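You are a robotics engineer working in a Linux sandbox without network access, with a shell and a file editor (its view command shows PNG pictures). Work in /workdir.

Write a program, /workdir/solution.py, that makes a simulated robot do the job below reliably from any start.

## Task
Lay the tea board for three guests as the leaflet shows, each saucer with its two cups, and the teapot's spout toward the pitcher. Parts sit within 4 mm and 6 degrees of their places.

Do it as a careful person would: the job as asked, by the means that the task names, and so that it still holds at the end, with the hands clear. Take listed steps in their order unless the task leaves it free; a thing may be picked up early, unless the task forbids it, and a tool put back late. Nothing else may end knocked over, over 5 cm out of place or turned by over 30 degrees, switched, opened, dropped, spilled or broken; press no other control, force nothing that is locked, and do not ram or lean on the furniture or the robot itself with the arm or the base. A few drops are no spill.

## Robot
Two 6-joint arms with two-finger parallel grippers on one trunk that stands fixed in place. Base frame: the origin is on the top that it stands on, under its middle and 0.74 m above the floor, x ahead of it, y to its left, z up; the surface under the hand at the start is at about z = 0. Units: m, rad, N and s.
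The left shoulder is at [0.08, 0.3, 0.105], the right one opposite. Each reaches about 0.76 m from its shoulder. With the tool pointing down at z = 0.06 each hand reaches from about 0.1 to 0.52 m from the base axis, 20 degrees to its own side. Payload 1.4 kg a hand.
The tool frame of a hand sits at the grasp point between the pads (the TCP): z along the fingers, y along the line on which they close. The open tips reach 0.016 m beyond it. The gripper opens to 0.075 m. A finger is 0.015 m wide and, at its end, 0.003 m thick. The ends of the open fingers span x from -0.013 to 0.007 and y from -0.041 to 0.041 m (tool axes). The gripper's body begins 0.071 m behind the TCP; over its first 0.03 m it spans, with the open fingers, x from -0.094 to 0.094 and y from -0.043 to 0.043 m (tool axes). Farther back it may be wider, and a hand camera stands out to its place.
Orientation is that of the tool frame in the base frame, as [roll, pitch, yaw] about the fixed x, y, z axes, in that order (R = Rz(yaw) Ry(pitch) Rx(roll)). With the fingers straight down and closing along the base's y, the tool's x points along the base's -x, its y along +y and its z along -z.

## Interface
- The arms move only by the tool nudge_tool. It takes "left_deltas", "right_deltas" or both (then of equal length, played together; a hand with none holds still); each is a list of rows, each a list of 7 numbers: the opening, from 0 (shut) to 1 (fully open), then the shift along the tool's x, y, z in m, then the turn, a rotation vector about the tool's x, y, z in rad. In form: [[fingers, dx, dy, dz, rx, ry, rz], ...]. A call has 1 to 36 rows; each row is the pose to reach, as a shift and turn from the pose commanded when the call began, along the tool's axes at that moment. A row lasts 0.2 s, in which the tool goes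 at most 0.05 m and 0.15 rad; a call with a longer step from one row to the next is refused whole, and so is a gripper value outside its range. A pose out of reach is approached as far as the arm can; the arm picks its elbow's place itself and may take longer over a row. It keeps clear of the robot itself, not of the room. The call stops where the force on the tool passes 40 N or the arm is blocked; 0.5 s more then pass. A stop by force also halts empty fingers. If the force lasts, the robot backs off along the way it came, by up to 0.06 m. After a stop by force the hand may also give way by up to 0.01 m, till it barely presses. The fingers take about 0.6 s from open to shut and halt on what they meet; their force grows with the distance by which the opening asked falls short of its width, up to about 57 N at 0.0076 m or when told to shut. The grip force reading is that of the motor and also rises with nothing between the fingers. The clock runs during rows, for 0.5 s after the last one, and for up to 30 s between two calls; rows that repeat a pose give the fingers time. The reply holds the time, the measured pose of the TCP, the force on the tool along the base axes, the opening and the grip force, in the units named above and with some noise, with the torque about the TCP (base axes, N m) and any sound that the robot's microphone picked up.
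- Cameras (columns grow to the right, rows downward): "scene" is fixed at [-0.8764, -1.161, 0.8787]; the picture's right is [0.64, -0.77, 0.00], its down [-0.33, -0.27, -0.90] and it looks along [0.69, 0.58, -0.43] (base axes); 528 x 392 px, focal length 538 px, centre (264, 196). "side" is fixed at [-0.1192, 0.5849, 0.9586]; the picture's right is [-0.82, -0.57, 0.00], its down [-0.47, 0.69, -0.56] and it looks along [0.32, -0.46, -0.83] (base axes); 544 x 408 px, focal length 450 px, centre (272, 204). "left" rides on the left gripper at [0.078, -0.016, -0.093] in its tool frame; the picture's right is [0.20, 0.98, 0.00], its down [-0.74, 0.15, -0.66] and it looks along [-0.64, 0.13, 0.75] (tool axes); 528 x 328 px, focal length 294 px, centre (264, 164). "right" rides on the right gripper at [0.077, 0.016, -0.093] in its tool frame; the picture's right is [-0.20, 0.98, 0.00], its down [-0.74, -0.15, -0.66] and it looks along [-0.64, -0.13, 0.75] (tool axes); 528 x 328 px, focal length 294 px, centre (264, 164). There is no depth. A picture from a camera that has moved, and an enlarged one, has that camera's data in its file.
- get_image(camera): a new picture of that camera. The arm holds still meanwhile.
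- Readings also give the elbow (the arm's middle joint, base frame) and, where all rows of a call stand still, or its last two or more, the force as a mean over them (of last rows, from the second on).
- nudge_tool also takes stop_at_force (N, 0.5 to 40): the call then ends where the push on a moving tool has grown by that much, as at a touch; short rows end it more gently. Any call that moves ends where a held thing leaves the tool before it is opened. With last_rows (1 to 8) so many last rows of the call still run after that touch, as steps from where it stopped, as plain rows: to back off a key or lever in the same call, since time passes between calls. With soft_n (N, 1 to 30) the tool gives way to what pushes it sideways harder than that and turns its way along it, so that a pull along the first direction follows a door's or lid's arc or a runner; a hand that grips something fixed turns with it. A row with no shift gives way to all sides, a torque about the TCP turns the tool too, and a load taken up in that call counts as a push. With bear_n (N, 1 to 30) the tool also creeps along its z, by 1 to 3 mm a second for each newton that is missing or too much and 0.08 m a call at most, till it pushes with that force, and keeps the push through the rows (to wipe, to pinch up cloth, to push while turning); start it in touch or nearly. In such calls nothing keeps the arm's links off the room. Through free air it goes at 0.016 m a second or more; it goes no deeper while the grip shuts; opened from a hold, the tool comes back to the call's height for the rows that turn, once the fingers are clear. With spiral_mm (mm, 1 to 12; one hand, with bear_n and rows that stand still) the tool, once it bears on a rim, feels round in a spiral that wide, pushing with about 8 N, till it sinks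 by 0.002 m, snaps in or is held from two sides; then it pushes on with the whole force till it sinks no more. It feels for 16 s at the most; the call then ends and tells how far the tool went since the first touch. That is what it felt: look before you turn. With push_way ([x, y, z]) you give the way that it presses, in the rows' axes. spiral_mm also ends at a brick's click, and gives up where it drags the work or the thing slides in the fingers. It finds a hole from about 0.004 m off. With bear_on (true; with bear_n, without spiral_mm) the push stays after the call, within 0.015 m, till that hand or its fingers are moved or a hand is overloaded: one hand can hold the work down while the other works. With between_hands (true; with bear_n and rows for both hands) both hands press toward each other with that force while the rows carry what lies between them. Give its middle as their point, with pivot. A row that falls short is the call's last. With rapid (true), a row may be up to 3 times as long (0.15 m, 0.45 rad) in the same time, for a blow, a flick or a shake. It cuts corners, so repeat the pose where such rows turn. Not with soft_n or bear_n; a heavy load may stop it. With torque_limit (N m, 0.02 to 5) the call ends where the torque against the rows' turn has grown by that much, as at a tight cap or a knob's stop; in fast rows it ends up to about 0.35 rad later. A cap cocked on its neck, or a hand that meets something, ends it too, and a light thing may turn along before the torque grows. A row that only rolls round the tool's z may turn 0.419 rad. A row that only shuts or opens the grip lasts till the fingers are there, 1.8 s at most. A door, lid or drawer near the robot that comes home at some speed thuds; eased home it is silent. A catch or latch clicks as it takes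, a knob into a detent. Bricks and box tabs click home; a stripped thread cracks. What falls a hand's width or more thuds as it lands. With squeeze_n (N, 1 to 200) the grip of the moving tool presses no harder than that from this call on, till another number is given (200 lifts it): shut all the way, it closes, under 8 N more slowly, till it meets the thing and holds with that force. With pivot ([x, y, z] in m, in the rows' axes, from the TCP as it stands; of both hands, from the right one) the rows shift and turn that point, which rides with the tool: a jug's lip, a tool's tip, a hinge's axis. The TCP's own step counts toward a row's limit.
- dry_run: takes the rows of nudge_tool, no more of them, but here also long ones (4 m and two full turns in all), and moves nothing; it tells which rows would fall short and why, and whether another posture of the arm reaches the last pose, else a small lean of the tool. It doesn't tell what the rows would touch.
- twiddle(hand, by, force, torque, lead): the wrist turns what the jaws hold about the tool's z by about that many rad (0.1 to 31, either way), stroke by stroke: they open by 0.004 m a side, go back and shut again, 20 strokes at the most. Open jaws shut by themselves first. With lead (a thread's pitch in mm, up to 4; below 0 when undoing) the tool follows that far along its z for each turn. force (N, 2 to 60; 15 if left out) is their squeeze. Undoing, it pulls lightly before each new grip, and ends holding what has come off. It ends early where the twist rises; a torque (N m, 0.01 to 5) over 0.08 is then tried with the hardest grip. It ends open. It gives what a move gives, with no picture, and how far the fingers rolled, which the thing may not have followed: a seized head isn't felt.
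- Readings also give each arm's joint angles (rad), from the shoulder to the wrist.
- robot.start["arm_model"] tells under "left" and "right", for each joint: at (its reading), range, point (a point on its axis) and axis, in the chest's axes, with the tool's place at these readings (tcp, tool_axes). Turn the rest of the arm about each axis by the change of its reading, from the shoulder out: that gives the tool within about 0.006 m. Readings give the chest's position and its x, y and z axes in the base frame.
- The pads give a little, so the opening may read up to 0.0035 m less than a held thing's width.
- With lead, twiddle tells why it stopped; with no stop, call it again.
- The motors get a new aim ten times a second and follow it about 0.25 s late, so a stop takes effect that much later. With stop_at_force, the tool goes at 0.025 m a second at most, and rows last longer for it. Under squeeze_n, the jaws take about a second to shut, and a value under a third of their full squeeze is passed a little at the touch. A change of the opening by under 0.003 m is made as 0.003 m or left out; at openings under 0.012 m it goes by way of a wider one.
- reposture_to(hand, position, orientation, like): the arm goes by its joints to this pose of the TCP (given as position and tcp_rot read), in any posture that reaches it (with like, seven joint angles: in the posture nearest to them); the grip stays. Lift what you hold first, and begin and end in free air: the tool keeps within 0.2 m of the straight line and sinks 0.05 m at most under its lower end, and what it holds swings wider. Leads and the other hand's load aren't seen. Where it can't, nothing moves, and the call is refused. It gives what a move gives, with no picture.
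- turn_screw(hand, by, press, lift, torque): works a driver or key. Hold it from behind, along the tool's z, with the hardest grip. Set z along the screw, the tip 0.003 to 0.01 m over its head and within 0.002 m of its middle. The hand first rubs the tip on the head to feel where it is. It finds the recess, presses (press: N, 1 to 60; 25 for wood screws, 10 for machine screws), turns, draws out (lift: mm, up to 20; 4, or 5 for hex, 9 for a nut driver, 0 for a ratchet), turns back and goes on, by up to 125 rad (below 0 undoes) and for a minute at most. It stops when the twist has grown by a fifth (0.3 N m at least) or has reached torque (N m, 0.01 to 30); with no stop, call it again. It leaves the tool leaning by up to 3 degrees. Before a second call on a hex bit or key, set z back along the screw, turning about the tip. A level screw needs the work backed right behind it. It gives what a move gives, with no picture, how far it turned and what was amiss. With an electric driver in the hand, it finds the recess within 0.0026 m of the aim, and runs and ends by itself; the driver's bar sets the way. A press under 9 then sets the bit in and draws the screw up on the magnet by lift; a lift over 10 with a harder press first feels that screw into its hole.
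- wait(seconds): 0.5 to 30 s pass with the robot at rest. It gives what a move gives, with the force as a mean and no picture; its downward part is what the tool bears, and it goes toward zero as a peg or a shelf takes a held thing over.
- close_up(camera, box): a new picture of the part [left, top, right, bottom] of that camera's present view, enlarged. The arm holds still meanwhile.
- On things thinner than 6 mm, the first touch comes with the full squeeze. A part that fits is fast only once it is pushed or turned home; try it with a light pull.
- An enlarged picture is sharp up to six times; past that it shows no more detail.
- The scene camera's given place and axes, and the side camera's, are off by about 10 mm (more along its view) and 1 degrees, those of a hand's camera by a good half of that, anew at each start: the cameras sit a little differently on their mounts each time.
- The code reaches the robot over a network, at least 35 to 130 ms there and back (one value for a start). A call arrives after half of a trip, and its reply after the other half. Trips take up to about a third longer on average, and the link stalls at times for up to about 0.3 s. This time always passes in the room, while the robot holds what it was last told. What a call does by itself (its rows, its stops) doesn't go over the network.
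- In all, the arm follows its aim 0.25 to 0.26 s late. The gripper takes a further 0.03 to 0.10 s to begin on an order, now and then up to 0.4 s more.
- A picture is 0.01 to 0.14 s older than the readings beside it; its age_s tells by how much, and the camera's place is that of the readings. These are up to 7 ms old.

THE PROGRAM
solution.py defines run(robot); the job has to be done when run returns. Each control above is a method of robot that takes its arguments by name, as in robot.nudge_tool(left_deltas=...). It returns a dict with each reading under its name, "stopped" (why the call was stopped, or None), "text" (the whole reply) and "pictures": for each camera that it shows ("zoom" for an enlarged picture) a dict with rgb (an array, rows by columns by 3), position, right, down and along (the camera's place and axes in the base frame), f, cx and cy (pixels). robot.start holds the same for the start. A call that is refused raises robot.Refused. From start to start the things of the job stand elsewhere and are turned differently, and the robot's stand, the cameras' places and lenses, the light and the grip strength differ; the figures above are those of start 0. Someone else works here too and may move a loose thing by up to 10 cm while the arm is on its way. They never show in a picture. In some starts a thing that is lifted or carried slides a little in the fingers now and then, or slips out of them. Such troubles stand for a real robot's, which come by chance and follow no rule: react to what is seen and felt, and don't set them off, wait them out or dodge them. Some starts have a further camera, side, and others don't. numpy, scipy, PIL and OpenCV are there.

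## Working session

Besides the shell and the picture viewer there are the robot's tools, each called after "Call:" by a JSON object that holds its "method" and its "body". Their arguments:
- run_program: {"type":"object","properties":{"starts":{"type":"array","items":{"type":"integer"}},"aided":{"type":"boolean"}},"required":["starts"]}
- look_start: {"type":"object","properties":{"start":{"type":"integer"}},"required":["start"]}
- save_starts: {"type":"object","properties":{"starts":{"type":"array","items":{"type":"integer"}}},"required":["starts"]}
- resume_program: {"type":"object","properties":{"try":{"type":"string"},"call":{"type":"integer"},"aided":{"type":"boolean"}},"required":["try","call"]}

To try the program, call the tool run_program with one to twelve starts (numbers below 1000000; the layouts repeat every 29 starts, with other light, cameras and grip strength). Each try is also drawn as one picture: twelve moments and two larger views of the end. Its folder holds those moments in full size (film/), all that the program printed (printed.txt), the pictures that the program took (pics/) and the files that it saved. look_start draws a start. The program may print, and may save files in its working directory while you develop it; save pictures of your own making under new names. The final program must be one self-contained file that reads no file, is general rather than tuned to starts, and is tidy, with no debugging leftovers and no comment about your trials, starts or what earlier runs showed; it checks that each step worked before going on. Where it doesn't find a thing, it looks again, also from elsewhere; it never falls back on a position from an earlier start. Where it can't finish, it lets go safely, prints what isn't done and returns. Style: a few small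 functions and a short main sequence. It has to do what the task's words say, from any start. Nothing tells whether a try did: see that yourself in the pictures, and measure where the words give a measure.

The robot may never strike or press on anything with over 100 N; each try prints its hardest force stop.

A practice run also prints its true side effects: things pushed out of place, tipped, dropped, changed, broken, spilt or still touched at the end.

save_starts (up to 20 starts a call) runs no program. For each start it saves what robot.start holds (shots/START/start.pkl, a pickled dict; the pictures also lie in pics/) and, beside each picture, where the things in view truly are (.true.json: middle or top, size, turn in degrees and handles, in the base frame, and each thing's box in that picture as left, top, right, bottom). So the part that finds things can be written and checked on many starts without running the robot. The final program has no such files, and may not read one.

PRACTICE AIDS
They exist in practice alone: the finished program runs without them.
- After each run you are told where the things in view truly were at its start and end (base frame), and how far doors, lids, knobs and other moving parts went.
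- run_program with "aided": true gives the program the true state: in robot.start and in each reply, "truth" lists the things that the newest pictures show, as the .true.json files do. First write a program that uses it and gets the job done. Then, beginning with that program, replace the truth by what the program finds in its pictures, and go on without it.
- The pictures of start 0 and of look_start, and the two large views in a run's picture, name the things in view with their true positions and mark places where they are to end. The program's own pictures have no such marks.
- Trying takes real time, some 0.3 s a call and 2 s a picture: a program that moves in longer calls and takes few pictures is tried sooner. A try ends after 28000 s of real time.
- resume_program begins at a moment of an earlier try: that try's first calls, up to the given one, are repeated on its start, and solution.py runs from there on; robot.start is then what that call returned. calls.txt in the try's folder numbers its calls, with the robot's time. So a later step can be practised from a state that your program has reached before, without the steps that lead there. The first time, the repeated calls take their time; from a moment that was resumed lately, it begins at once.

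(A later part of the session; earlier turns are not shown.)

Call:
{"method": "run_program", "body": {"starts": [0,6,8,10,12,1028,1029,1030,1031,1032], "aided": true}}

```text
start 0: the program ran to its end; ended at 871 s after 663 calls; force stops 0; side effects: none; picture: runs/030_start0/film.png
truly, at the start (base frame, m): drip pan middle [0.109, -0.139, 0.015], turned -58.0 degrees; bamboo grate middle [0.347, -0.286, 0.009], turned -87.0 degrees; clay teapot middle [0.453, -0.303, 0.031], turned -87.0 degrees; teapot infuser middle [0.221, -0.316, 0.024], turned -46.0 degrees; clay lid middle [0.455, -0.476, 0.016], turned 39.0 degrees; sharing pitcher middle [0.631, -0.267, 0.033], turned 41.0 degrees; copper strainer middle [0.569, -0.358, 0.01], turned -78.0 degrees; tool block middle [0.226, -0.484, 0.025], turned -129.0 degrees; bamboo scoop middle [0.541, 0.027, 0.006], turned -14.0 degrees; pot brush middle [0.541, -0.134, 0.006], turned -160.0 degrees; green oblong saucer middle [0.193, 0.207, 0.008], turned -120.0 degrees; green tasting cup middle [0.611, 0.285, 0.015], turned 112.0 degrees; green aroma cup middle [0.387, 0.404, 0.025], turned -120.0 degrees; white oblong saucer middle [0.518, 0.293, 0.008], turned 106.0 degrees; white tasting cup middle [0.369, 0.326, 0.015], turned 76.0 degrees; white aroma cup middle [0.624, 0.404, 0.025], turned 13.0 degrees
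truly, at the end (base frame, m): drip pan middle [0.417, 0.025, 0.023], turned -90.0 degrees; bamboo grate middle [0.418, 0.025, 0.041], turned 90.0 degrees; clay teapot middle [0.419, 0.023, 0.076], turned -90.0 degrees; teapot infuser middle [0.419, 0.025, 0.092], turned -77.0 degrees; clay lid middle [0.42, 0.025, 0.125], turned 99.0 degrees; sharing pitcher middle [0.417, -0.118, 0.053], turned -90.0 degrees; copper strainer middle [0.418, -0.119, 0.089], turned -46.0 degrees; tool block middle [0.416, 0.14, 0.039], turned -90.0 degrees; bamboo scoop middle [0.434, 0.14, 0.093], turned -90.0 degrees; pot brush middle [0.398, 0.14, 0.089], turned -89.0 degrees; green oblong saucer middle [0.316, 0.113, 0.029], turned -90.0 degrees; green tasting cup middle [0.316, 0.09, 0.046], turned 20.0 degrees; green aroma cup middle [0.317, 0.14, 0.056], turned -151.0 degrees; white oblong saucer middle [0.316, 0.0, 0.029], turned -90.0 degrees; white tasting cup middle [0.316, -0.023, 0.046], turned -14.0 degrees; white aroma cup middle [0.317, 0.026, 0.056], turned -48.0 degrees
The tea board is laid.

start 6: the program ran to its end; ended at 1077 s after 783 calls; force stops 0; side effects: none; picture: runs/030_start6/film.png
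truly, at the start (base frame, m): drip pan middle [0.19, -0.422, 0.015], turned 178.0 degrees; bamboo grate middle [0.374, -0.419, 0.009], turned -93.0 degrees; clay teapot middle [0.475, -0.405, 0.031], turned -81.0 degrees; teapot infuser middle [0.469, -0.552, 0.024], turned -176.0 degrees; clay lid middle [0.145, -0.152, 0.016], turned 101.0 degrees; sharing pitcher middle [0.746, -0.388, 0.033], turned 48.0 degrees; copper strainer middle [0.584, -0.391, 0.01], turned 134.0 degrees; tool block middle [0.253, -0.33, 0.025], turned 1.0 degrees; bamboo scoop middle [0.518, 0.0, 0.006], turned -12.0 degrees; pot brush middle [0.527, -0.193, 0.006], turned 166.0 degrees; green oblong saucer middle [0.411, 0.401, 0.008], turned 69.0 degrees; green tasting cup middle [0.367, 0.25, 0.015], turned -108.0 degrees; green aroma cup middle [0.245, 0.219, 0.025], turned 101.0 degrees; white oblong saucer middle [0.454, 0.163, 0.008], turned -79.0 degrees; white tasting cup middle [0.145, 0.232, 0.015], turned 58.0 degrees; white aroma cup middle [0.614, 0.257, 0.025], turned -116.0 degrees
truly, at the end (base frame, m): drip pan middle [0.418, -0.074, 0.023], turned -90.0 degrees; bamboo grate middle [0.418, -0.074, 0.041], turned 90.0 degrees; clay teapot middle [0.419, -0.076, 0.076], turned -90.0 degrees; teapot infuser middle [0.418, -0.074, 0.092], turned -147.0 degrees; clay lid middle [0.418, -0.074, 0.125], turned 161.0 degrees; sharing pitcher middle [0.417, -0.218, 0.053], turned -91.0 degrees; copper strainer middle [0.418, -0.217, 0.089], turned 134.0 degrees; tool block middle [0.417, 0.04, 0.039], turned 90.0 degrees; bamboo scoop middle [0.435, 0.039, 0.093], turned -90.0 degrees; pot brush middle [0.399, 0.04, 0.089], turned -91.0 degrees; green oblong saucer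 middle [0.314, 0.013, 0.029], turned -90.0 degrees; green tasting cup middle [0.314, -0.01, 0.046], turned -108.0 degrees; green aroma cup middle [0.313, 0.041, 0.056], turned 44.0 degrees; white oblong saucer middle [0.315, -0.099, 0.029], turned -90.0 degrees; white tasting cup middle [0.315, -0.12, 0.046], turned -2.0 degrees; white aroma cup middle [0.315, -0.071, 0.056], turned 154.0 degrees
The tea board is laid.

start 8: the program ran to its end; ended at 915 s after 654 calls; force stops 0; side effects: none; picture: runs/030_start8/film.png
truly, at the start (base frame, m): drip pan middle [0.15, -0.054, 0.015], turned -119.0 degrees; bamboo grate middle [0.306, -0.413, 0.009], turned -95.0 degrees; clay teapot middle [0.456, -0.404, 0.031], turned -82.0 degrees; teapot infuser middle [0.466, -0.577, 0.024], turned -38.0 degrees; clay lid middle [0.28, -0.543, 0.016], turned -175.0 degrees; sharing pitcher middle [0.574, -0.46, 0.033], turned -176.0 degrees; copper strainer middle [0.556, -0.367, 0.01], turned 77.0 degrees; tool block middle [0.144, -0.47, 0.025], turned -168.0 degrees; bamboo scoop middle [0.478, 0.035, 0.006], turned -18.0 degrees; pot brush middle [0.48, -0.195, 0.006], turned -164.0 degrees; green oblong saucer middle [0.358, 0.208, 0.008], turned 148.0 degrees; green tasting cup middle [0.603, 0.167, 0.015], turned -22.0 degrees; green aroma cup middle [0.566, 0.314, 0.025], turned 89.0 degrees; white oblong saucer middle [0.046, 0.133, 0.008], turned -112.0 degrees; white tasting cup middle [0.343, 0.352, 0.015], turned 36.0 degrees; white aroma cup middle [0.203, 0.21, 0.025], turned -48.0 degrees
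truly, at the end (base frame, m): drip pan middle [0.367, -0.075, 0.023], turned -90.0 degrees; bamboo grate middle [0.368, -0.075, 0.041], turned -90.0 degrees; clay teapot middle [0.368, -0.077, 0.076], turned -90.0 degrees; teapot infuser middle [0.369, -0.075, 0.092], turned 51.0 degrees; clay lid middle [0.368, -0.075, 0.125], turned -85.0 degrees; sharing pitcher middle [0.367, -0.217, 0.053], turned -90.0 degrees; copper strainer middle [0.366, -0.216, 0.089], turned 47.0 degrees; tool block middle [0.367, 0.04, 0.039], turned -91.0 degrees; bamboo scoop middle [0.385, 0.039, 0.093], turned -91.0 degrees; pot brush middle [0.348, 0.04, 0.089], turned -91.0 degrees; green oblong saucer middle [0.266, 0.014, 0.029], turned -90.0 degrees; green tasting cup middle [0.266, -0.009, 0.046], turned -53.0 degrees; green aroma cup middle [0.266, 0.042, 0.056], turned 1.0 degrees; white oblong saucer middle [0.266, -0.101, 0.029], turned -90.0 degrees; white tasting cup middle [0.266, -0.124, 0.046], turned 35.0 degrees; white aroma cup middle [0.265, -0.075, 0.056], turned -48.0 degrees
The tea board is laid.

start 10: the program ran to its end; ended at 863 s after 658 calls; force stops 0; side effects: none; picture: runs/030_start10/film.png
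truly, at the start (base frame, m): drip pan middle [0.158, 0.001, 0.015], turned 98.0 degrees; bamboo grate middle [0.341, 0.01, 0.009], turned -125.0 degrees; clay teapot middle [0.168, 0.184, 0.031], turned -80.0 degrees; teapot infuser middle [0.458, -0.144, 0.024], turned -20.0 degrees; clay lid middle [0.199, -0.116, 0.016], turned 151.0 degrees; sharing pitcher middle [0.496, 0.072, 0.033], turned 1.0 degrees; copper strainer middle [0.554, -0.051, 0.01], turned -28.0 degrees; tool block middle [0.312, -0.118, 0.025], turned 136.0 degrees; bamboo scoop middle [0.528, 0.406, 0.006], turned -2.0 degrees; pot brush middle [0.54, 0.206, 0.006], turned -165.0 degrees; green oblong saucer middle [0.596, 0.678, 0.008], turned 72.0 degrees; green tasting cup middle [0.37, 0.564, 0.015], turned 6.0 degrees; green aroma cup middle [0.463, 0.763, 0.025], turned -7.0 degrees; white oblong saucer middle [0.142, 0.403, 0.008], turned -101.0 degrees; white tasting cup middle [0.188, 0.547, 0.015], turned 165.0 degrees; white aroma cup middle [0.235, 0.477, 0.025], turned -172.0 degrees
truly, at the end (base frame, m): drip pan middle [0.417, 0.326, 0.023], turned -90.0 degrees; bamboo grate middle [0.418, 0.325, 0.041], turned 90.0 degrees; clay teapot middle [0.418, 0.323, 0.076], turned -91.0 degrees; teapot infuser middle [0.419, 0.324, 0.092], turned 41.0 degrees; clay lid middle [0.419, 0.325, 0.125], turned -89.0 degrees; sharing pitcher middle [0.418, 0.183, 0.053], turned -90.0 degrees; copper strainer middle [0.418, 0.182, 0.089], turned -28.0 degrees; tool block middle [0.417, 0.44, 0.039], turned -90.0 degrees; bamboo scoop middle [0.435, 0.441, 0.093], turned -90.0 degrees; pot brush middle [0.4, 0.44, 0.089], turned -92.0 degrees; green oblong saucer middle [0.316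, 0.413, 0.029], turned -91.0 degrees; green tasting cup middle [0.316, 0.391, 0.046], turned 36.0 degrees; green aroma cup middle [0.317, 0.44, 0.056], turned -31.0 degrees; white oblong saucer middle [0.316, 0.301, 0.029], turned -91.0 degrees; white tasting cup middle [0.315, 0.279, 0.046], turned 74.0 degrees; white aroma cup middle [0.316, 0.327, 0.056], turned 158.0 degrees
The tea board is laid.

start 12: the program ran to its end; ended at 864 s after 646 calls; force stops 0; side effects: none; picture: runs/030_start12/film.png
truly, at the start (base frame, m): drip pan middle [0.222, -0.523, 0.015], turned -88.0 degrees; bamboo grate middle [0.0, -0.473, 0.009], turned 70.0 degrees; clay teapot middle [0.584, -0.608, 0.031], turned -84.0 degrees; teapot infuser middle [0.404, -0.661, 0.024], turned 38.0 degrees; clay lid middle [0.465, -0.566, 0.016], turned -54.0 degrees; sharing pitcher middle [0.471, -0.466, 0.033], turned -3.0 degrees; copper strainer middle [0.352, -0.563, 0.01], turned 113.0 degrees; tool block middle [0.109, -0.745, 0.025], turned 108.0 degrees; bamboo scoop middle [0.464, -0.19, 0.006], turned -6.0 degrees; pot brush middle [0.508, -0.302, 0.006], turned -177.0 degrees; green oblong saucer middle [0.396, 0.021, 0.008], turned 14.0 degrees; green tasting cup middle [0.548, -0.007, 0.015], turned -119.0 degrees; green aroma cup middle [0.152, 0.032, 0.025], turned 85.0 degrees; white oblong saucer middle [0.371, 0.16, 0.008], turned 162.0 degrees; white tasting cup middle [0.06, 0.083, 0.015], turned -173.0 degrees; white aroma cup middle [0.276, 0.031, 0.025], turned -154.0 degrees
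truly, at the end (base frame, m): drip pan middle [0.368, -0.225, 0.023], turned 90.0 degrees; bamboo grate middle [0.368, -0.224, 0.041], turned 90.0 degrees; clay teapot middle [0.37, -0.226, 0.076], turned -91.0 degrees; teapot infuser middle [0.37, -0.224, 0.092], turned 126.0 degrees; clay lid middle [0.37, -0.224, 0.125], turned 34.0 degrees; sharing pitcher middle [0.366, -0.368, 0.053], turned -90.0 degrees; copper strainer middle [0.367, -0.368, 0.089], turned 143.0 degrees; tool block middle [0.368, -0.11, 0.039], turned -90.0 degrees; bamboo scoop middle [0.386, -0.11, 0.093], turned -91.0 degrees; pot brush middle [0.35, -0.11, 0.089], turned -90.0 degrees; green oblong saucer middle [0.266, -0.137, 0.029], turned -90.0 degrees; green tasting cup middle [0.267, -0.159, 0.046], turned -29.0 degrees; green aroma cup middle [0.266, -0.109, 0.056], turned 58.0 degrees; white oblong saucer middle [0.265, -0.249, 0.029], turned -90.0 degrees; white tasting cup middle [0.266, -0.27, 0.046], turned 97.0 degrees; white aroma cup middle [0.265, -0.222, 0.056], turned 145.0 degrees
The tea board is laid.

start 1028: the program ran to its end; ended at 1151 s after 708 calls; force stops 1, the hardest at 42 N; side effects: none; picture: runs/030_start1028/film.png
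truly, at the start (base frame, m): drip pan middle [0.193, -0.031, 0.015], turned -134.0 degrees; bamboo grate middle [0.325, -0.076, 0.009], turned -75.0 degrees; clay teapot middle [0.465, -0.082, 0.031], turned -88.0 degrees; teapot infuser middle [0.124, -0.174, 0.024], turned 74.0 degrees; clay lid middle [0.346, -0.269, 0.016], turned 165.0 degrees; sharing pitcher middle [0.551, -0.025, 0.033], turned -95.0 degrees; copper strainer middle [0.56, -0.208, 0.01], turned -31.0 degrees; tool block middle [0.465, -0.244, 0.025], turned 148.0 degrees; bamboo scoop middle [0.529, 0.297, 0.006], turned 23.0 degrees; pot brush middle [0.552, 0.131, 0.006], turned -169.0 degrees; green oblong saucer middle [0.361, 0.471, 0.008], turned 89.0 degrees; green tasting cup middle [0.173, 0.271, 0.015], turned -146.0 degrees; green aroma cup middle [0.579, 0.603, 0.025], turned 127.0 degrees; white oblong saucer middle [0.513, 0.459, 0.008], turned -78.0 degrees; white tasting cup middle [0.295, 0.574, 0.015], turned -99.0 degrees; white aroma cup middle [0.652, 0.477, 0.025], turned 47.0 degrees
truly, at the end (base frame, m): drip pan middle [0.417, 0.224, 0.023], turned -90.0 degrees; bamboo grate middle [0.417, 0.223, 0.041], turned -90.0 degrees; clay teapot middle [0.418, 0.22, 0.076], turned -90.0 degrees; teapot infuser middle [0.418, 0.221, 0.092], turned 162.0 degrees; clay lid middle [0.418, 0.221, 0.125], turned -166.0 degrees; sharing pitcher middle [0.416, 0.082, 0.053], turned -90.0 degrees; copper strainer middle [0.417, 0.083, 0.089], turned -152.0 degrees; tool block middle [0.417, 0.34, 0.039], turned -90.0 degrees; bamboo scoop middle [0.435, 0.34, 0.093], turned -90.0 degrees; pot brush middle [0.4, 0.34, 0.089], turned -92.0 degrees; green oblong saucer middle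 [0.315, 0.312, 0.029], turned -90.0 degrees; green tasting cup middle [0.173, 0.271, 0.015], turned -146.0 degrees; green aroma cup middle [0.315, 0.338, 0.056], turned 96.0 degrees; white oblong saucer middle [0.315, 0.2, 0.029], turned -90.0 degrees; white tasting cup middle [0.295, 0.574, 0.015], turned -99.0 degrees; white aroma cup middle [0.509, -0.159, 0.025], turned -91.0 degrees
Stopped: gave up on the white aroma cup: no hand can take the white aroma cup or drag it
Not in place: white aroma cup, blue aroma cup, green tasting cup, white tasting cup, blue tasting cup

start 1029: the program ran to its end; ended at 1703 s after 606 calls; force stops 0; side effects: gongfu pitcher broken; picture: runs/030_start1029/film.png
truly, at the start (base frame, m): drip pan middle [0.163, -0.431, 0.015], turned -108.0 degrees; bamboo grate middle [0.154, -0.167, 0.009], turned -13.0 degrees; clay teapot middle [0.388, -0.379, 0.031], turned -116.0 degrees; teapot infuser middle [0.446, -0.516, 0.024], turned -103.0 degrees; clay lid middle [0.364, -0.51, 0.016], turned -88.0 degrees; sharing pitcher middle [0.546, -0.594, 0.033], turned -51.0 degrees; copper strainer middle [0.569, -0.419, 0.01], turned -154.0 degrees; tool block middle [0.363, -0.569, 0.025], turned 92.0 degrees; bamboo scoop middle [0.545, -0.023, 0.006], turned 6.0 degrees; pot brush middle [0.523, -0.177, 0.006], turned -177.0 degrees; green oblong saucer middle [0.349, 0.157, 0.008], turned -41.0 degrees; green tasting cup middle [0.469, 0.243, 0.015], turned 111.0 degrees; green aroma cup middle [0.343, 0.331, 0.025], turned 141.0 degrees; white oblong saucer middle [0.117, -0.026, 0.008], turned -35.0 degrees; white tasting cup middle [0.492, 0.341, 0.015], turned -95.0 degrees; white aroma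 cup middle [0.51, 0.126, 0.025], turned -115.0 degrees
truly, at the end (base frame, m): drip pan middle [0.418, -0.074, 0.023], turned -90.0 degrees; bamboo grate middle [0.418, -0.074, 0.041], turned -90.0 degrees; clay teapot middle [0.419, -0.076, 0.076], turned -90.0 degrees; teapot infuser middle [0.42, -0.074, 0.092], turned -72.0 degrees; clay lid middle [0.421, -0.074, 0.125], turned -58.0 degrees; sharing pitcher middle [8.306, -4.432, -60.738], turned -5.0 degrees; copper strainer middle [0.569, -0.419, 0.01], turned -154.0 degrees; tool block middle [0.363, -0.569, 0.025], turned 92.0 degrees; bamboo scoop middle [0.545, -0.023, 0.006], turned 6.0 degrees; pot brush middle [0.523, -0.177, 0.006], turned -177.0 degrees; green oblong saucer middle [0.349, 0.157, 0.008], turned -41.0 degrees; green tasting cup middle [0.469, 0.243, 0.015], turned 111.0 degrees; green aroma cup middle [0.343, 0.331, 0.025], turned 141.0 degrees; white oblong saucer middle [0.117, -0.026, 0.008], turned -35.0 degrees; white tasting cup middle [0.492, 0.341, 0.015], turned -95.0 degrees; white aroma cup middle [0.51, 0.126, 0.025], turned -115.0 degrees
Stopped: the pitcher is not to be seen
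Not in place: pitcher, strainer, block, scoop, brush, green saucer, white saucer, blue saucer, green aroma cup, white aroma cup, blue aroma cup, green tasting cup, white tasting cup, blue tasting cup

start 1030: the program ran to its end; ended at 1217 s after 820 calls; force stops 0; side effects: none; picture: runs/030_start1030/film.png
truly, at the start (base frame, m): drip pan middle [0.194, 0.061, 0.015], turned -114.0 degrees; bamboo grate middle [0.207, -0.181, 0.009], turned 168.0 degrees; clay teapot middle [0.417, -0.186, 0.031], turned -94.0 degrees; teapot infuser middle [0.393, -0.322, 0.024], turned 172.0 degrees; clay lid middle [0.175, -0.072, 0.016], turned 34.0 degrees; sharing pitcher middle [0.545, -0.097, 0.033], turned -97.0 degrees; copper strainer middle [0.572, -0.232, 0.01], turned -105.0 degrees; tool block middle [0.566, -0.336, 0.025], turned -2.0 degrees; bamboo scoop middle [0.537, 0.203, 0.006], turned -16.0 degrees; pot brush middle [0.523, 0.019, 0.006], turned 177.0 degrees; green oblong saucer middle [0.159, 0.408, 0.008], turned -179.0 degrees; green tasting cup middle [0.641, 0.343, 0.015], turned 81.0 degrees; green aroma cup middle [0.615, 0.446, 0.025], turned -96.0 degrees; white oblong saucer middle [0.393, 0.498, 0.008], turned 52.0 degrees; white tasting cup middle [0.35, 0.348, 0.015], turned 156.0 degrees; white aroma cup middle [0.517, 0.521, 0.025], turned 22.0 degrees
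truly, at the end (base frame, m): drip pan middle [0.417, 0.124, 0.023], turned -91.0 degrees; bamboo grate middle [0.418, 0.125, 0.041], turned 89.0 degrees; clay teapot middle [0.418, 0.124, 0.076], turned -90.0 degrees; teapot infuser middle [0.419, 0.126, 0.092], turned 121.0 degrees; clay lid middle [0.418, 0.126, 0.125], turned 153.0 degrees; sharing pitcher middle [0.418, -0.018, 0.053], turned -89.0 degrees; copper strainer middle [0.419, -0.018, 0.089], turned -75.0 degrees; tool block middle [0.417, 0.24, 0.039], turned -89.0 degrees; bamboo scoop middle [0.435, 0.24, 0.093], turned -89.0 degrees; pot brush middle [0.4, 0.24, 0.089], turned -90.0 degrees; green oblong saucer middle [0.316, 0.212, 0.029], turned -90.0 degrees; green tasting cup middle [0.315, 0.19, 0.046], turned -146.0 degrees; green aroma cup middle [0.316, 0.239, 0.056], turned -127.0 degrees; white oblong saucer middle [0.314, 0.099, 0.029], turned -90.0 degrees; white tasting cup middle [0.314, 0.076, 0.046], turned 67.0 degrees; white aroma cup middle [0.315, 0.126, 0.056], turned -24.0 degrees
The tea board is laid.

start 1031: the program ran to its end; ended at 1395 s after 925 calls; force stops 0; side effects: none; picture: runs/030_start1031/film.png
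truly, at the start (base frame, m): drip pan middle [0.121, -0.029, 0.015], turned 106.0 degrees; bamboo grate middle [0.317, -0.493, 0.009], turned -16.0 degrees; clay teapot middle [0.344, -0.268, 0.031], turned -143.0 degrees; teapot infuser middle [0.583, -0.384, 0.024], turned 44.0 degrees; clay lid middle [0.3, -0.389, 0.016], turned -4.0 degrees; sharing pitcher middle [0.583, -0.294, 0.033], turned 175.0 degrees; copper strainer middle [0.488, -0.36, 0.01], turned -43.0 degrees; tool block middle [0.161, -0.363, 0.025], turned 103.0 degrees; bamboo scoop middle [0.559, 0.06, 0.006], turned 6.0 degrees; pot brush middle [0.548, -0.115, 0.006], turned -160.0 degrees; green oblong saucer middle [0.425, 0.378, 0.008], turned -25.0 degrees; green tasting cup middle [0.607, 0.234, 0.015], turned 171.0 degrees; green aroma cup middle [0.529, 0.281, 0.025], turned -75.0 degrees; white oblong saucer middle [0.206, 0.476, 0.008], turned -170.0 degrees; white tasting cup middle [0.455, 0.269, 0.015], turned 153.0 degrees; white aroma cup middle [0.302, 0.235, 0.025], turned 5.0 degrees
truly, at the end (base frame, m): drip pan middle [0.417, 0.026, 0.023], turned 90.0 degrees; bamboo grate middle [0.418, 0.026, 0.041], turned 90.0 degrees; clay teapot middle [0.419, 0.025, 0.076], turned -90.0 degrees; teapot infuser middle [0.419, 0.026, 0.092], turned 81.0 degrees; clay lid middle [0.419, 0.026, 0.125], turned 57.0 degrees; sharing pitcher middle [0.417, -0.118, 0.053], turned -88.0 degrees; copper strainer middle [0.418, -0.119, 0.089], turned -42.0 degrees; tool block middle [0.417, 0.14, 0.039], turned 90.0 degrees; bamboo scoop middle [0.436, 0.14, 0.093], turned -90.0 degrees; pot brush middle [0.4, 0.14, 0.089], turned -90.0 degrees; green oblong saucer middle [0.315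, 0.113, 0.029], turned -90.0 degrees; green tasting cup middle [0.315, 0.091, 0.046], turned 141.0 degrees; green aroma cup middle [0.315, 0.14, 0.056], turned -105.0 degrees; white oblong saucer middle [0.315, 0.0, 0.029], turned -90.0 degrees; white tasting cup middle [0.315, -0.021, 0.046], turned 56.0 degrees; white aroma cup middle [0.315, 0.027, 0.056], turned 96.0 degrees
The tea board is laid.

start 1032: the program ran to its end; ended at 772 s after 382 calls; force stops 0; side effects: none; picture: runs/030_start1032/film.png
truly, at the start (base frame, m): drip pan middle [0.124, -0.471, 0.015], turned -157.0 degrees; bamboo grate middle [0.286, -0.561, 0.009], turned -86.0 degrees; clay teapot middle [0.441, -0.533, 0.031], turned -100.0 degrees; teapot infuser middle [0.315, -0.703, 0.024], turned -1.0 degrees; clay lid middle [0.293, -0.784, 0.016], turned 171.0 degrees; sharing pitcher middle [0.616, -0.52, 0.033], turned -135.0 degrees; copper strainer middle [0.506, -0.672, 0.01], turned 114.0 degrees; tool block middle [0.198, -0.635, 0.025], turned 43.0 degrees; bamboo scoop middle [0.487, -0.146, 0.006], turned 14.0 degrees; pot brush middle [0.483, -0.344, 0.006], turned 166.0 degrees; green oblong saucer middle [0.281, 0.097, 0.008], turned 24.0 degrees; green tasting cup middle [0.519, 0.064, 0.015], turned -64.0 degrees; green aroma cup middle [0.164, -0.084, 0.025], turned -107.0 degrees; white oblong saucer middle [0.381, 0.015, 0.008], turned -89.0 degrees; white tasting cup middle [0.422, 0.162, 0.015], turned -93.0 degrees; white aroma cup middle [0.52, 0.199, 0.025], turned -145.0 degrees
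truly, at the end (base frame, m): drip pan middle [0.366, -0.225, 0.023], turned -90.0 degrees; bamboo grate middle [0.367, -0.225, 0.041], turned 90.0 degrees; clay teapot middle [0.367, -0.227, 0.076], turned -89.0 degrees; teapot infuser middle [0.366, -0.226, 0.092], turned -132.0 degrees; clay lid middle [0.366, -0.225, 0.125], turned -129.0 degrees; sharing pitcher middle [0.366, -0.368, 0.053], turned -91.0 degrees; copper strainer middle [0.366, -0.368, 0.089], turned 144.0 degrees; tool block middle [0.376, -0.131, 0.047], turned -86.0 degrees; bamboo scoop middle [0.487, -0.146, 0.006], turned 14.0 degrees; pot brush middle [0.483, -0.344, 0.006], turned 166.0 degrees; green oblong saucer middle [0.281, 0.097, 0.008], turned 24.0 degrees; green tasting cup middle [0.519, 0.064, 0.015], turned -64.0 degrees; green aroma cup middle [0.164, -0.084, 0.025], turned -107.0 degrees; white oblong saucer middle [0.381, 0.015, 0.008], turned -89.0 degrees; white tasting cup middle [0.422, 0.162, 0.015], turned -93.0 degrees; white aroma cup middle [0.52, 0.199, 0.025], turned -145.0 degrees
Stopped: gave up on the block: no hand can take the block or drag it
Not in place: block, scoop, brush, green saucer, white saucer, blue saucer, green aroma cup, white aroma cup, blue aroma cup, green tasting cup, white tasting cup, blue tasting cup
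```

```bash
cd /workdir/dev; ls; wc -l src/*; ls ../runs | tail -30
```

```text
a.png
a0.png
a1.png
a2.png
a3.png
b.png
base.py
bun2.pkl
bun2.py
bun3.py
bun4.py
bundle.pkl
bundle.py
c.png
cams.pkl
col0.pkl
col1.pkl
core.py
d1.py
d2.py
d3.py
d4.py
d5.py
data.py
dd.py
e1.py
e2.py
e3.py
e4.py
ed.py
ev.py
f1.pkl
f2.pkl
fit.py
geo.py
hooks.py
init.pkl
kin.py
kin2.py
kin3.py
kinerr.pkl
lg.sh
m1.py
mk.py
mont.py
o1.txt
o2.txt
ov.py
poses
probe_drop.py
probe_env.py
probe_scan.py
probe_self.py
probe_self2.py
probe_servo.py
probe_zoom.py
replay.py
s1.py
s10.py
s2.py
s3.py
s4.py
s5.py
s6.py
s7.py
s8.py
s9.py
scene0.png
scene18.png
scene27.png
scene9.png
selfb.pkl
shp.py
sol_keep.py
src
src_ctx5
src_ctx6
src_ctx7
src_ctx8
t1.py
t10.py
t11.py
t12.py
t13.py
t14.py
t2.py
t3.py
t4.py
t5.py
t6.py
t7.py
t8.py
t9.py
tab.py
top.py
tr.py
u1.py
u2.py
u3.py
v1.py
v2.py
zv.py
  103 src/p1_math.py
  213 src/p2_shapes.py
   76 src/p2b_models.py
   42 src/p3_kin.py
  181 src/p4_vision.py
  134 src/p5_filter.py
  524 src/p6_world.py
  160 src/p7_arm.py
  251 src/p8_plan.py
  298 src/p9_job.py
 1982 total
018_start2
019_start1
019_start13
020_start0
021_start1
021_start2
022_start1
022_start2
023_start2
024_start2
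025_start2
026_start11
026_start3
026_start5
026_start7
027_start3
028_start3
028_start7
029_start4
029_start9
030_start0
030_start10
030_start1028
030_start1029
030_start1030
030_start1031
030_start1032
030_start12
030_start6
030_start8
!! run_program runs ALL (up to 12) starts concurrently; limit = my 2 CPUs / 4 GB. Use 8-10 starts per call.
```

```bash
cd /workdir/dev; cat src/p1_math.py src/p2_shapes.py
```

```text
"""Lays the tea board for three guests, as the leaflet shows.

The hand cameras find every part by its colour and fit a model of its edges.
One Kalman filter holds the parts' poses and the errors of both arms, so each
picture also calibrates the arm that took it.
"""
from contextlib import suppress
from dataclasses import dataclass, replace
from functools import cached_property
from itertools import product

import cv2
import numpy as np
from scipy import ndimage
from scipy.sparse.csgraph import dijkstra
from scipy.spatial import ConvexHull
from scipy.spatial.transform import Rotation

MM = 0.001
DEG = np.pi / 180
X_AXIS, Y_AXIS, Z_AXIS = range(3)


class Failed(Exception):
    """A step did not work."""


class Missing(Failed):
    """A thing is nowhere to be seen."""


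def best_of(options):
    """The option that begins with the highest merit."""
    return max(options, key=lambda option: option[0])


# ---------------------------------------------------------------- poses

def unit(v):
    return v / np.maximum(np.linalg.norm(v, axis=-1, keepdims=True), 1e-12)


def shift(x=0.0, y=0.0, z=0.0):
    T = np.tile(np.eye(4), np.broadcast(x, y, z).shape + (1, 1))
    T[..., 0, 3], T[..., 1, 3], T[..., 2, 3] = x, y, z
    return T


def spin(axis, angle):
    T = np.tile(np.eye(4), np.shape(angle) + (1, 1))
    i, j = (axis + 1) % 3, (axis + 2) % 3
    T[..., i, i] = T[..., j, j] = np.cos(angle)
    T[..., j, i], T[..., i, j] = np.sin(angle), -np.sin(angle)
    return T


def flat(x, y, z=0.0, yaw=0.0):
    return shift(x, y, z) @ spin(Z_AXIS, yaw)


def frame(position, axes):
    T = shift(*position)
    T[:3, :3] = axes
    return T


def pose_of(step):
    """The pose given by a shift and a rotation vector."""
    return frame(step[:3], Rotation.from_rotvec(step[3:]).as_matrix())


def step_of(T):
    return np.r_[T[:3, 3], Rotation.from_matrix(T[:3, :3]).as_rotvec()]


def inv(T):
    return np.linalg.inv(T)


def moved(T, points):
    """Points (n, 3) carried by one pose or by each of several."""
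    return points @ np.swapaxes(T[..., :3, :3], -1, -2) + T[..., None, :3, 3]


def adjoint(T):
    """Turns a small step in the frame T into one in T's parent frame."""
    R = T[:3, :3]
    return np.block([[R, np.cross(T[:3, 3], R.T).T], [np.zeros((3, 3)), R]])


def heading(T):
    return np.arctan2(T[1, 0] - T[0, 1], T[0, 0] + T[1, 1])


def spread(length, angle):
    return np.repeat([length, angle], 3)


def about(T, sigma):
    """The covariance of small steps that have these spreads in the frame T."""
    return adjoint(T) * np.square(sigma) @ adjoint(T).T


# ---------------------------------------------------------------- shapes (sizes given in mm)

class Sweep:
    """A profile of (offset, z) points swept round a rectangle of half sides `core`."""

    def __init__(self, profile, core=(0, 0), at=(0, 0), cut=False, lip=None):
        self.profile, self.core, self.at = (np.array(v, float) * MM for v in (profile, core, (*at, 0)))
        self.cut, self.lip = cut, lip
        sides = np.diff(self.profile, axis=0)
        normals = np.vstack([[0, -1], unit(sides[:, ::-1] * [1, -1]), [0, 1]])
        sharp = np.sum(normals[1:] * normals[:-1], 1) < 0.83
        blend = unit(normals[1:] + normals[:-1])
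        section = [[*self.profile[0], 0, -1]]
        for k, side in enumerate(sides):
            ends = [[*self.profile[j], *(normals[k + 1] if sharp[j] else blend[j])] for j in (k, k + 1)]
            section += list(np.linspace(*ends, int(np.linalg.norm(side) / (2 * MM)) + 2))
        section = np.array(section + [[*self.profile[-1], 0, 1]])
        self.grid, outward = self._sweep(section[:, :2])
        self.normals = np.dstack([outward * section[:, 2:3], 0 * outward[..., :1] + section[:, 3:]])
        rings = self._sweep(self.profile[sharp])[0]
        self.creases = rings.reshape(-1, 3), unit(np.roll(rings, 1, 0) - np.roll(rings, -1, 0)).reshape(-1, 3)
        self.lumps = [self.grid.reshape(-1, 3)]

    def _sweep(self, section):
        corners = self.core * [(1, 1), (-1, 1), (-1, -1), (1, -1), (1, 1)]
        ring = []
        for k in range(4):
            arc = np.linspace(k, k + 1, 16, endpoint=False) * np.pi / 2
            count = int(self.core[k % 2] / MM)
            ring += [(*corners[k], angle) for angle in arc]
            ring += [(*p, (k + 1) * np.pi / 2) for p in np.linspace(corners[k], corners[k + 1], count, endpoint=False)]
        ring = np.array(ring)[:, None]
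        outward = np.dstack([np.cos(ring[..., 2]), np.sin(ring[..., 2])])
        points = np.dstack([ring[..., :2] + outward * section[:, :1], 0 * ring[..., :1] + section[:, 1:]])
        points[..., :2] += outward * self._bulge(points)[..., None]
        return points + self.at, outward

    def _bulge(self, X):
        """How far a pouring lip (reach, half angle, height where it begins) stands out toward +x."""
        if self.lip is None:
            return np.zeros(X.shape[:-1])
        reach, angle, foot = self.lip
        around = np.exp(-(np.arctan2(X[..., 1], X[..., 0]) / angle) ** 2)
        up = np.clip((X[..., 2] - foot * MM) / (self.profile[:, 1].max() - foot * MM), 0, 1.1)
        return reach * MM * around * up ** 2

    @cached_property
    def _table(self):
        """Signed distances to the profile on a fine grid: its corner, its cell size and the values."""
        cell = 0.2 * MM
        corner = np.array([-3 * MM, self.profile[:, 1].min() - 3 * MM])
        closed = np.vstack([[-4 * MM, self.profile[0, 1]], self.profile, [-4 * MM, self.profile[-1, 1]]])
        outline = (closed - corner) / cell
        solid = np.zeros(outline.max(0).astype(int)[::-1] + 16, np.uint8)
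        cv2.fillPoly(solid, [np.round(outline * 16).astype(np.int32)], 1, shift=4)
        outside, inside = (cv2.distanceTransform(m, cv2.DIST_L2, 5) for m in (1 - solid, solid))
        return corner, cell, (outside - np.maximum(inside - 1, 0)) * cell

    def distance(self, X):
        corner, cell, table = self._table
        X = X - self.at
        x, y = np.abs(X[..., 0]) - self.core[0], np.abs(X[..., 1]) - self.core[1]
        offset = np.hypot(np.maximum(x, 0), np.maximum(y, 0)) - self._bulge(X)
        u, v = (offset - corner[0]) / cell, (X[..., 2] - corner[1]) / cell
        col, row = np.clip(u, 0, table.shape[1] - 1), np.clip(v, 0, table.shape[0] - 1)
        return table[(row + 0.5).astype(int), (col + 0.5).astype(int)] + np.hypot(u - col, v - row) * cell


class Tube:
    """A bent round bar through (x, z, radius) points."""
    cut = False
    creases = np.zeros((0, 3)), np.zeros((0, 3))

    def __init__(self, path):
        self.path = np.array(path, float) * MM
        fine = np.vstack([np.linspace(a, b, 6, endpoint=False) for a, b in zip(self.path, self.path[1:])]
                         + [self.path[-1]])
        dx, dz = unit(np.gradient(fine[:, :2], axis=0)).T
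        angle = np.linspace(0, 2 * np.pi, 16, endpoint=False)[:, None]
        self.normals = np.dstack([-dz * np.cos(angle), np.sin(angle) + 0 * dx, dx * np.cos(angle)])
        self.grid = np.c_[fine[:, 0], 0 * dx, fine[:, 1]] + self.normals * fine[:, 2:]
        self.lumps = [self.grid[:, k:k + 7].reshape(-1, 3) for k in range(0, len(fine) - 1, 6)]

    def distance(self, X):
        gaps = []
        for start, step in zip(self.path, np.diff(self.path, axis=0)):
            x, z = X[..., 0] - start[0], X[..., 2] - start[1]
            t = np.clip((x * step[0] + z * step[1]) / (step[:2] @ step[:2]), 0, 1)
            axis = np.sqrt((x - t * step[0]) ** 2 + X[..., 1] ** 2 + (z - t * step[1]) ** 2)
            gaps.append(axis - start[2] - t * step[2])
        return np.min(gaps, 0)


class Bar:
    """A solid through rectangular sections (z, x0, x1, y0, y1)."""
    grid = None

    def __init__(self, sections, cut=False):
        self.sections, self.cut = np.array(sections, float) * MM, cut
        corners = np.stack([self.sections[:, [i, j, 0]] for i, j in ((1, 3), (2, 3), (2, 4), (1, 4))])
        along = unit(np.diff(corners, axis=1))
        sharp = np.r_[True, np.sum(along[:, 1:] * along[:, :-1], -1).min(0) < 0.8, True]
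        ends = [pair for line in corners for pair in zip(line, line[1:])]
        ends += [pair for k in range(4) for pair in zip(corners[k - 1, sharp], corners[k, sharp])]
        lines = [np.linspace(a, b, int(np.linalg.norm(b - a) / (1.5 * MM)) + 2) for a, b in ends]
        self.creases = np.vstack(lines), np.vstack([unit(np.gradient(line, axis=0)) for line in lines])
        self.lumps = [self.creases[0]]

    def distance(self, X):
        x, y, z = np.moveaxis(X, -1, 0)
        heights = self.sections[:, 0]
        x0, x1, y0, y1 = (np.interp(z, heights, side) for side in self.sections.T[1:])
        beyond = np.maximum([x0 - x, y0 - y, heights[0] - z], [x - x1, y - y1, z - heights[-1]])
        return np.linalg.norm(np.maximum(beyond, 0), axis=0) + np.minimum(beyond.max(0), 0)


class Shape:
    """Solids joined, and cut out, in the order given."""

    def __init__(self, *solids):
        self.solids = solids
        lumps = [lump for solid in solids if not solid.cut for lump in solid.lumps]
        self.lumps = [lump[ConvexHull(lump).vertices] for lump in lumps]
        self.clouds = [np.vstack([thinned(lump, 3 * MM), hull]) for lump, hull in zip(lumps, self.lumps)]
        points = np.vstack(lumps)
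        self.low, self.high = points.min(0), points.max(0)
        self.middle, self.radius = (self.low + self.high) / 2, np.linalg.norm(self.high - self.low) / 2
        self.skin, self.foot = thinned(points, 7 * MM), np.abs(points[points[:, 2] < self.low[2] + MM, :2]).max(0)
        self.creases = self._on_surface(*(np.vstack(c) for c in zip(*(solid.creases for solid in solids))))

    def distance(self, X):
        gap = np.inf
        for solid in self.solids:
            gap = np.maximum(gap, -solid.distance(X)) if solid.cut else np.minimum(gap, solid.distance(X))
        return gap

    def _on_surface(self, points, tangents):
        keep = np.abs(self.distance(points)) < 0.4 * MM
        return points[keep], tangents[keep]

    def edges(self, eye):
        """Points and tangents of the creases and of the outline that is seen from eye."""
        found = [self.creases]
        for solid in self.solids:
            if solid.grid is None:
                continue
            both = np.dstack([solid.grid, solid.normals])
            facing = np.sum((eye - solid.grid) * solid.normals, -1)
            for a, b in ((np.s_[1:], np.s_[:-1]), (np.s_[:, 1:], np.s_[:, :-1]), (0, -1)):
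                turns = facing[a] * facing[b] < 0
                share = facing[a][turns] / (facing[a] - facing[b])[turns]
                point, normal = np.hsplit(both[a][turns] + share[:, None] * (both[b] - both[a])[turns], 2)
                found.append((point, unit(np.cross(normal, eye - point))))
        outline = [np.vstack(c) for c in zip(*found[1:])]
        found = [self.creases, self._on_surface(*outline)] if outline else found
        return tuple(np.vstack(c) for c in zip(*found))

    def hides(self, points, eye):
        """Which of the points lie behind this shape as seen from eye."""
        rays = unit(eye - points) + 1e-9
        a, b = (self.low - 2 * MM - points) / rays, (self.high + 2 * MM - points) / rays
        t = np.maximum(np.minimum(a, b).max(1), 0)
        end = np.minimum(np.maximum(a, b).min(1), np.linalg.norm(eye - points, axis=1))
        hidden, stride = np.zeros(len(points), bool), np.arange(6) * 0.8 * MM
        k = np.flatnonzero(t < end)
        while len(k):
            gap = self.distance(points[k, None] + (t[k, None] + stride)[..., None] * rays[k, None])
            hidden[k] = gap.min(1) < -0.4 * MM
            t[k] += stride[-1] + np.maximum(gap[:, -1], stride[1])
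            k = k[~hidden[k] & (t[k] < end[k])]
        return hidden


def one_per_cell(points, cell):
    keys = np.floor(points / cell).astype(np.int64) @ 4096 ** np.arange(points.shape[1])
    return np.unique(keys, return_index=True)[1]


def thinned(points, cell):
    return points[one_per_cell(points, cell)]


def box(low, high):
    return Shape(Bar([(z, low[0], high[0], low[1], high[1]) for z in (low[2], high[2])]))


def crust(low, high, step=14):
    """Points all over the faces of a box."""
    sides = [np.linspace(a, b, int((b - a) / step) + 2) for a, b in zip(low, high)]
    points = np.stack(np.meshgrid(*sides), -1).reshape(-1, 3)
    return points[((points == low) | (points == high)).any(1)] * MM


def slab(half_x, half_y, profile, **options):
    """A rectangle whose corners are rounded by the largest offset in its profile."""
    radius = max(offset for offset, _ in profile)
    return Sweep(profile, (half_x - radius, half_y - radius), **options)


def pocket(at, half_x, half_y, radius, floor, top, bevel):
    profile = [(radius, floor), (radius, top - bevel), (radius + bevel, top), (radius + bevel, top + 1)]
    return Sweep(profile, (half_x - radius, half_y - radius), at, cut=True)


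def well(at, radius, floor, top, bevel):
    return pocket(at, radius, radius, radius, floor, top, bevel)


def peg(sections, x=0.0, cut=False):
    """A square bar through (z, half side) sections."""
    return Bar([(z, x - half, x + half, -half, half) for z, half in sections], cut)
```

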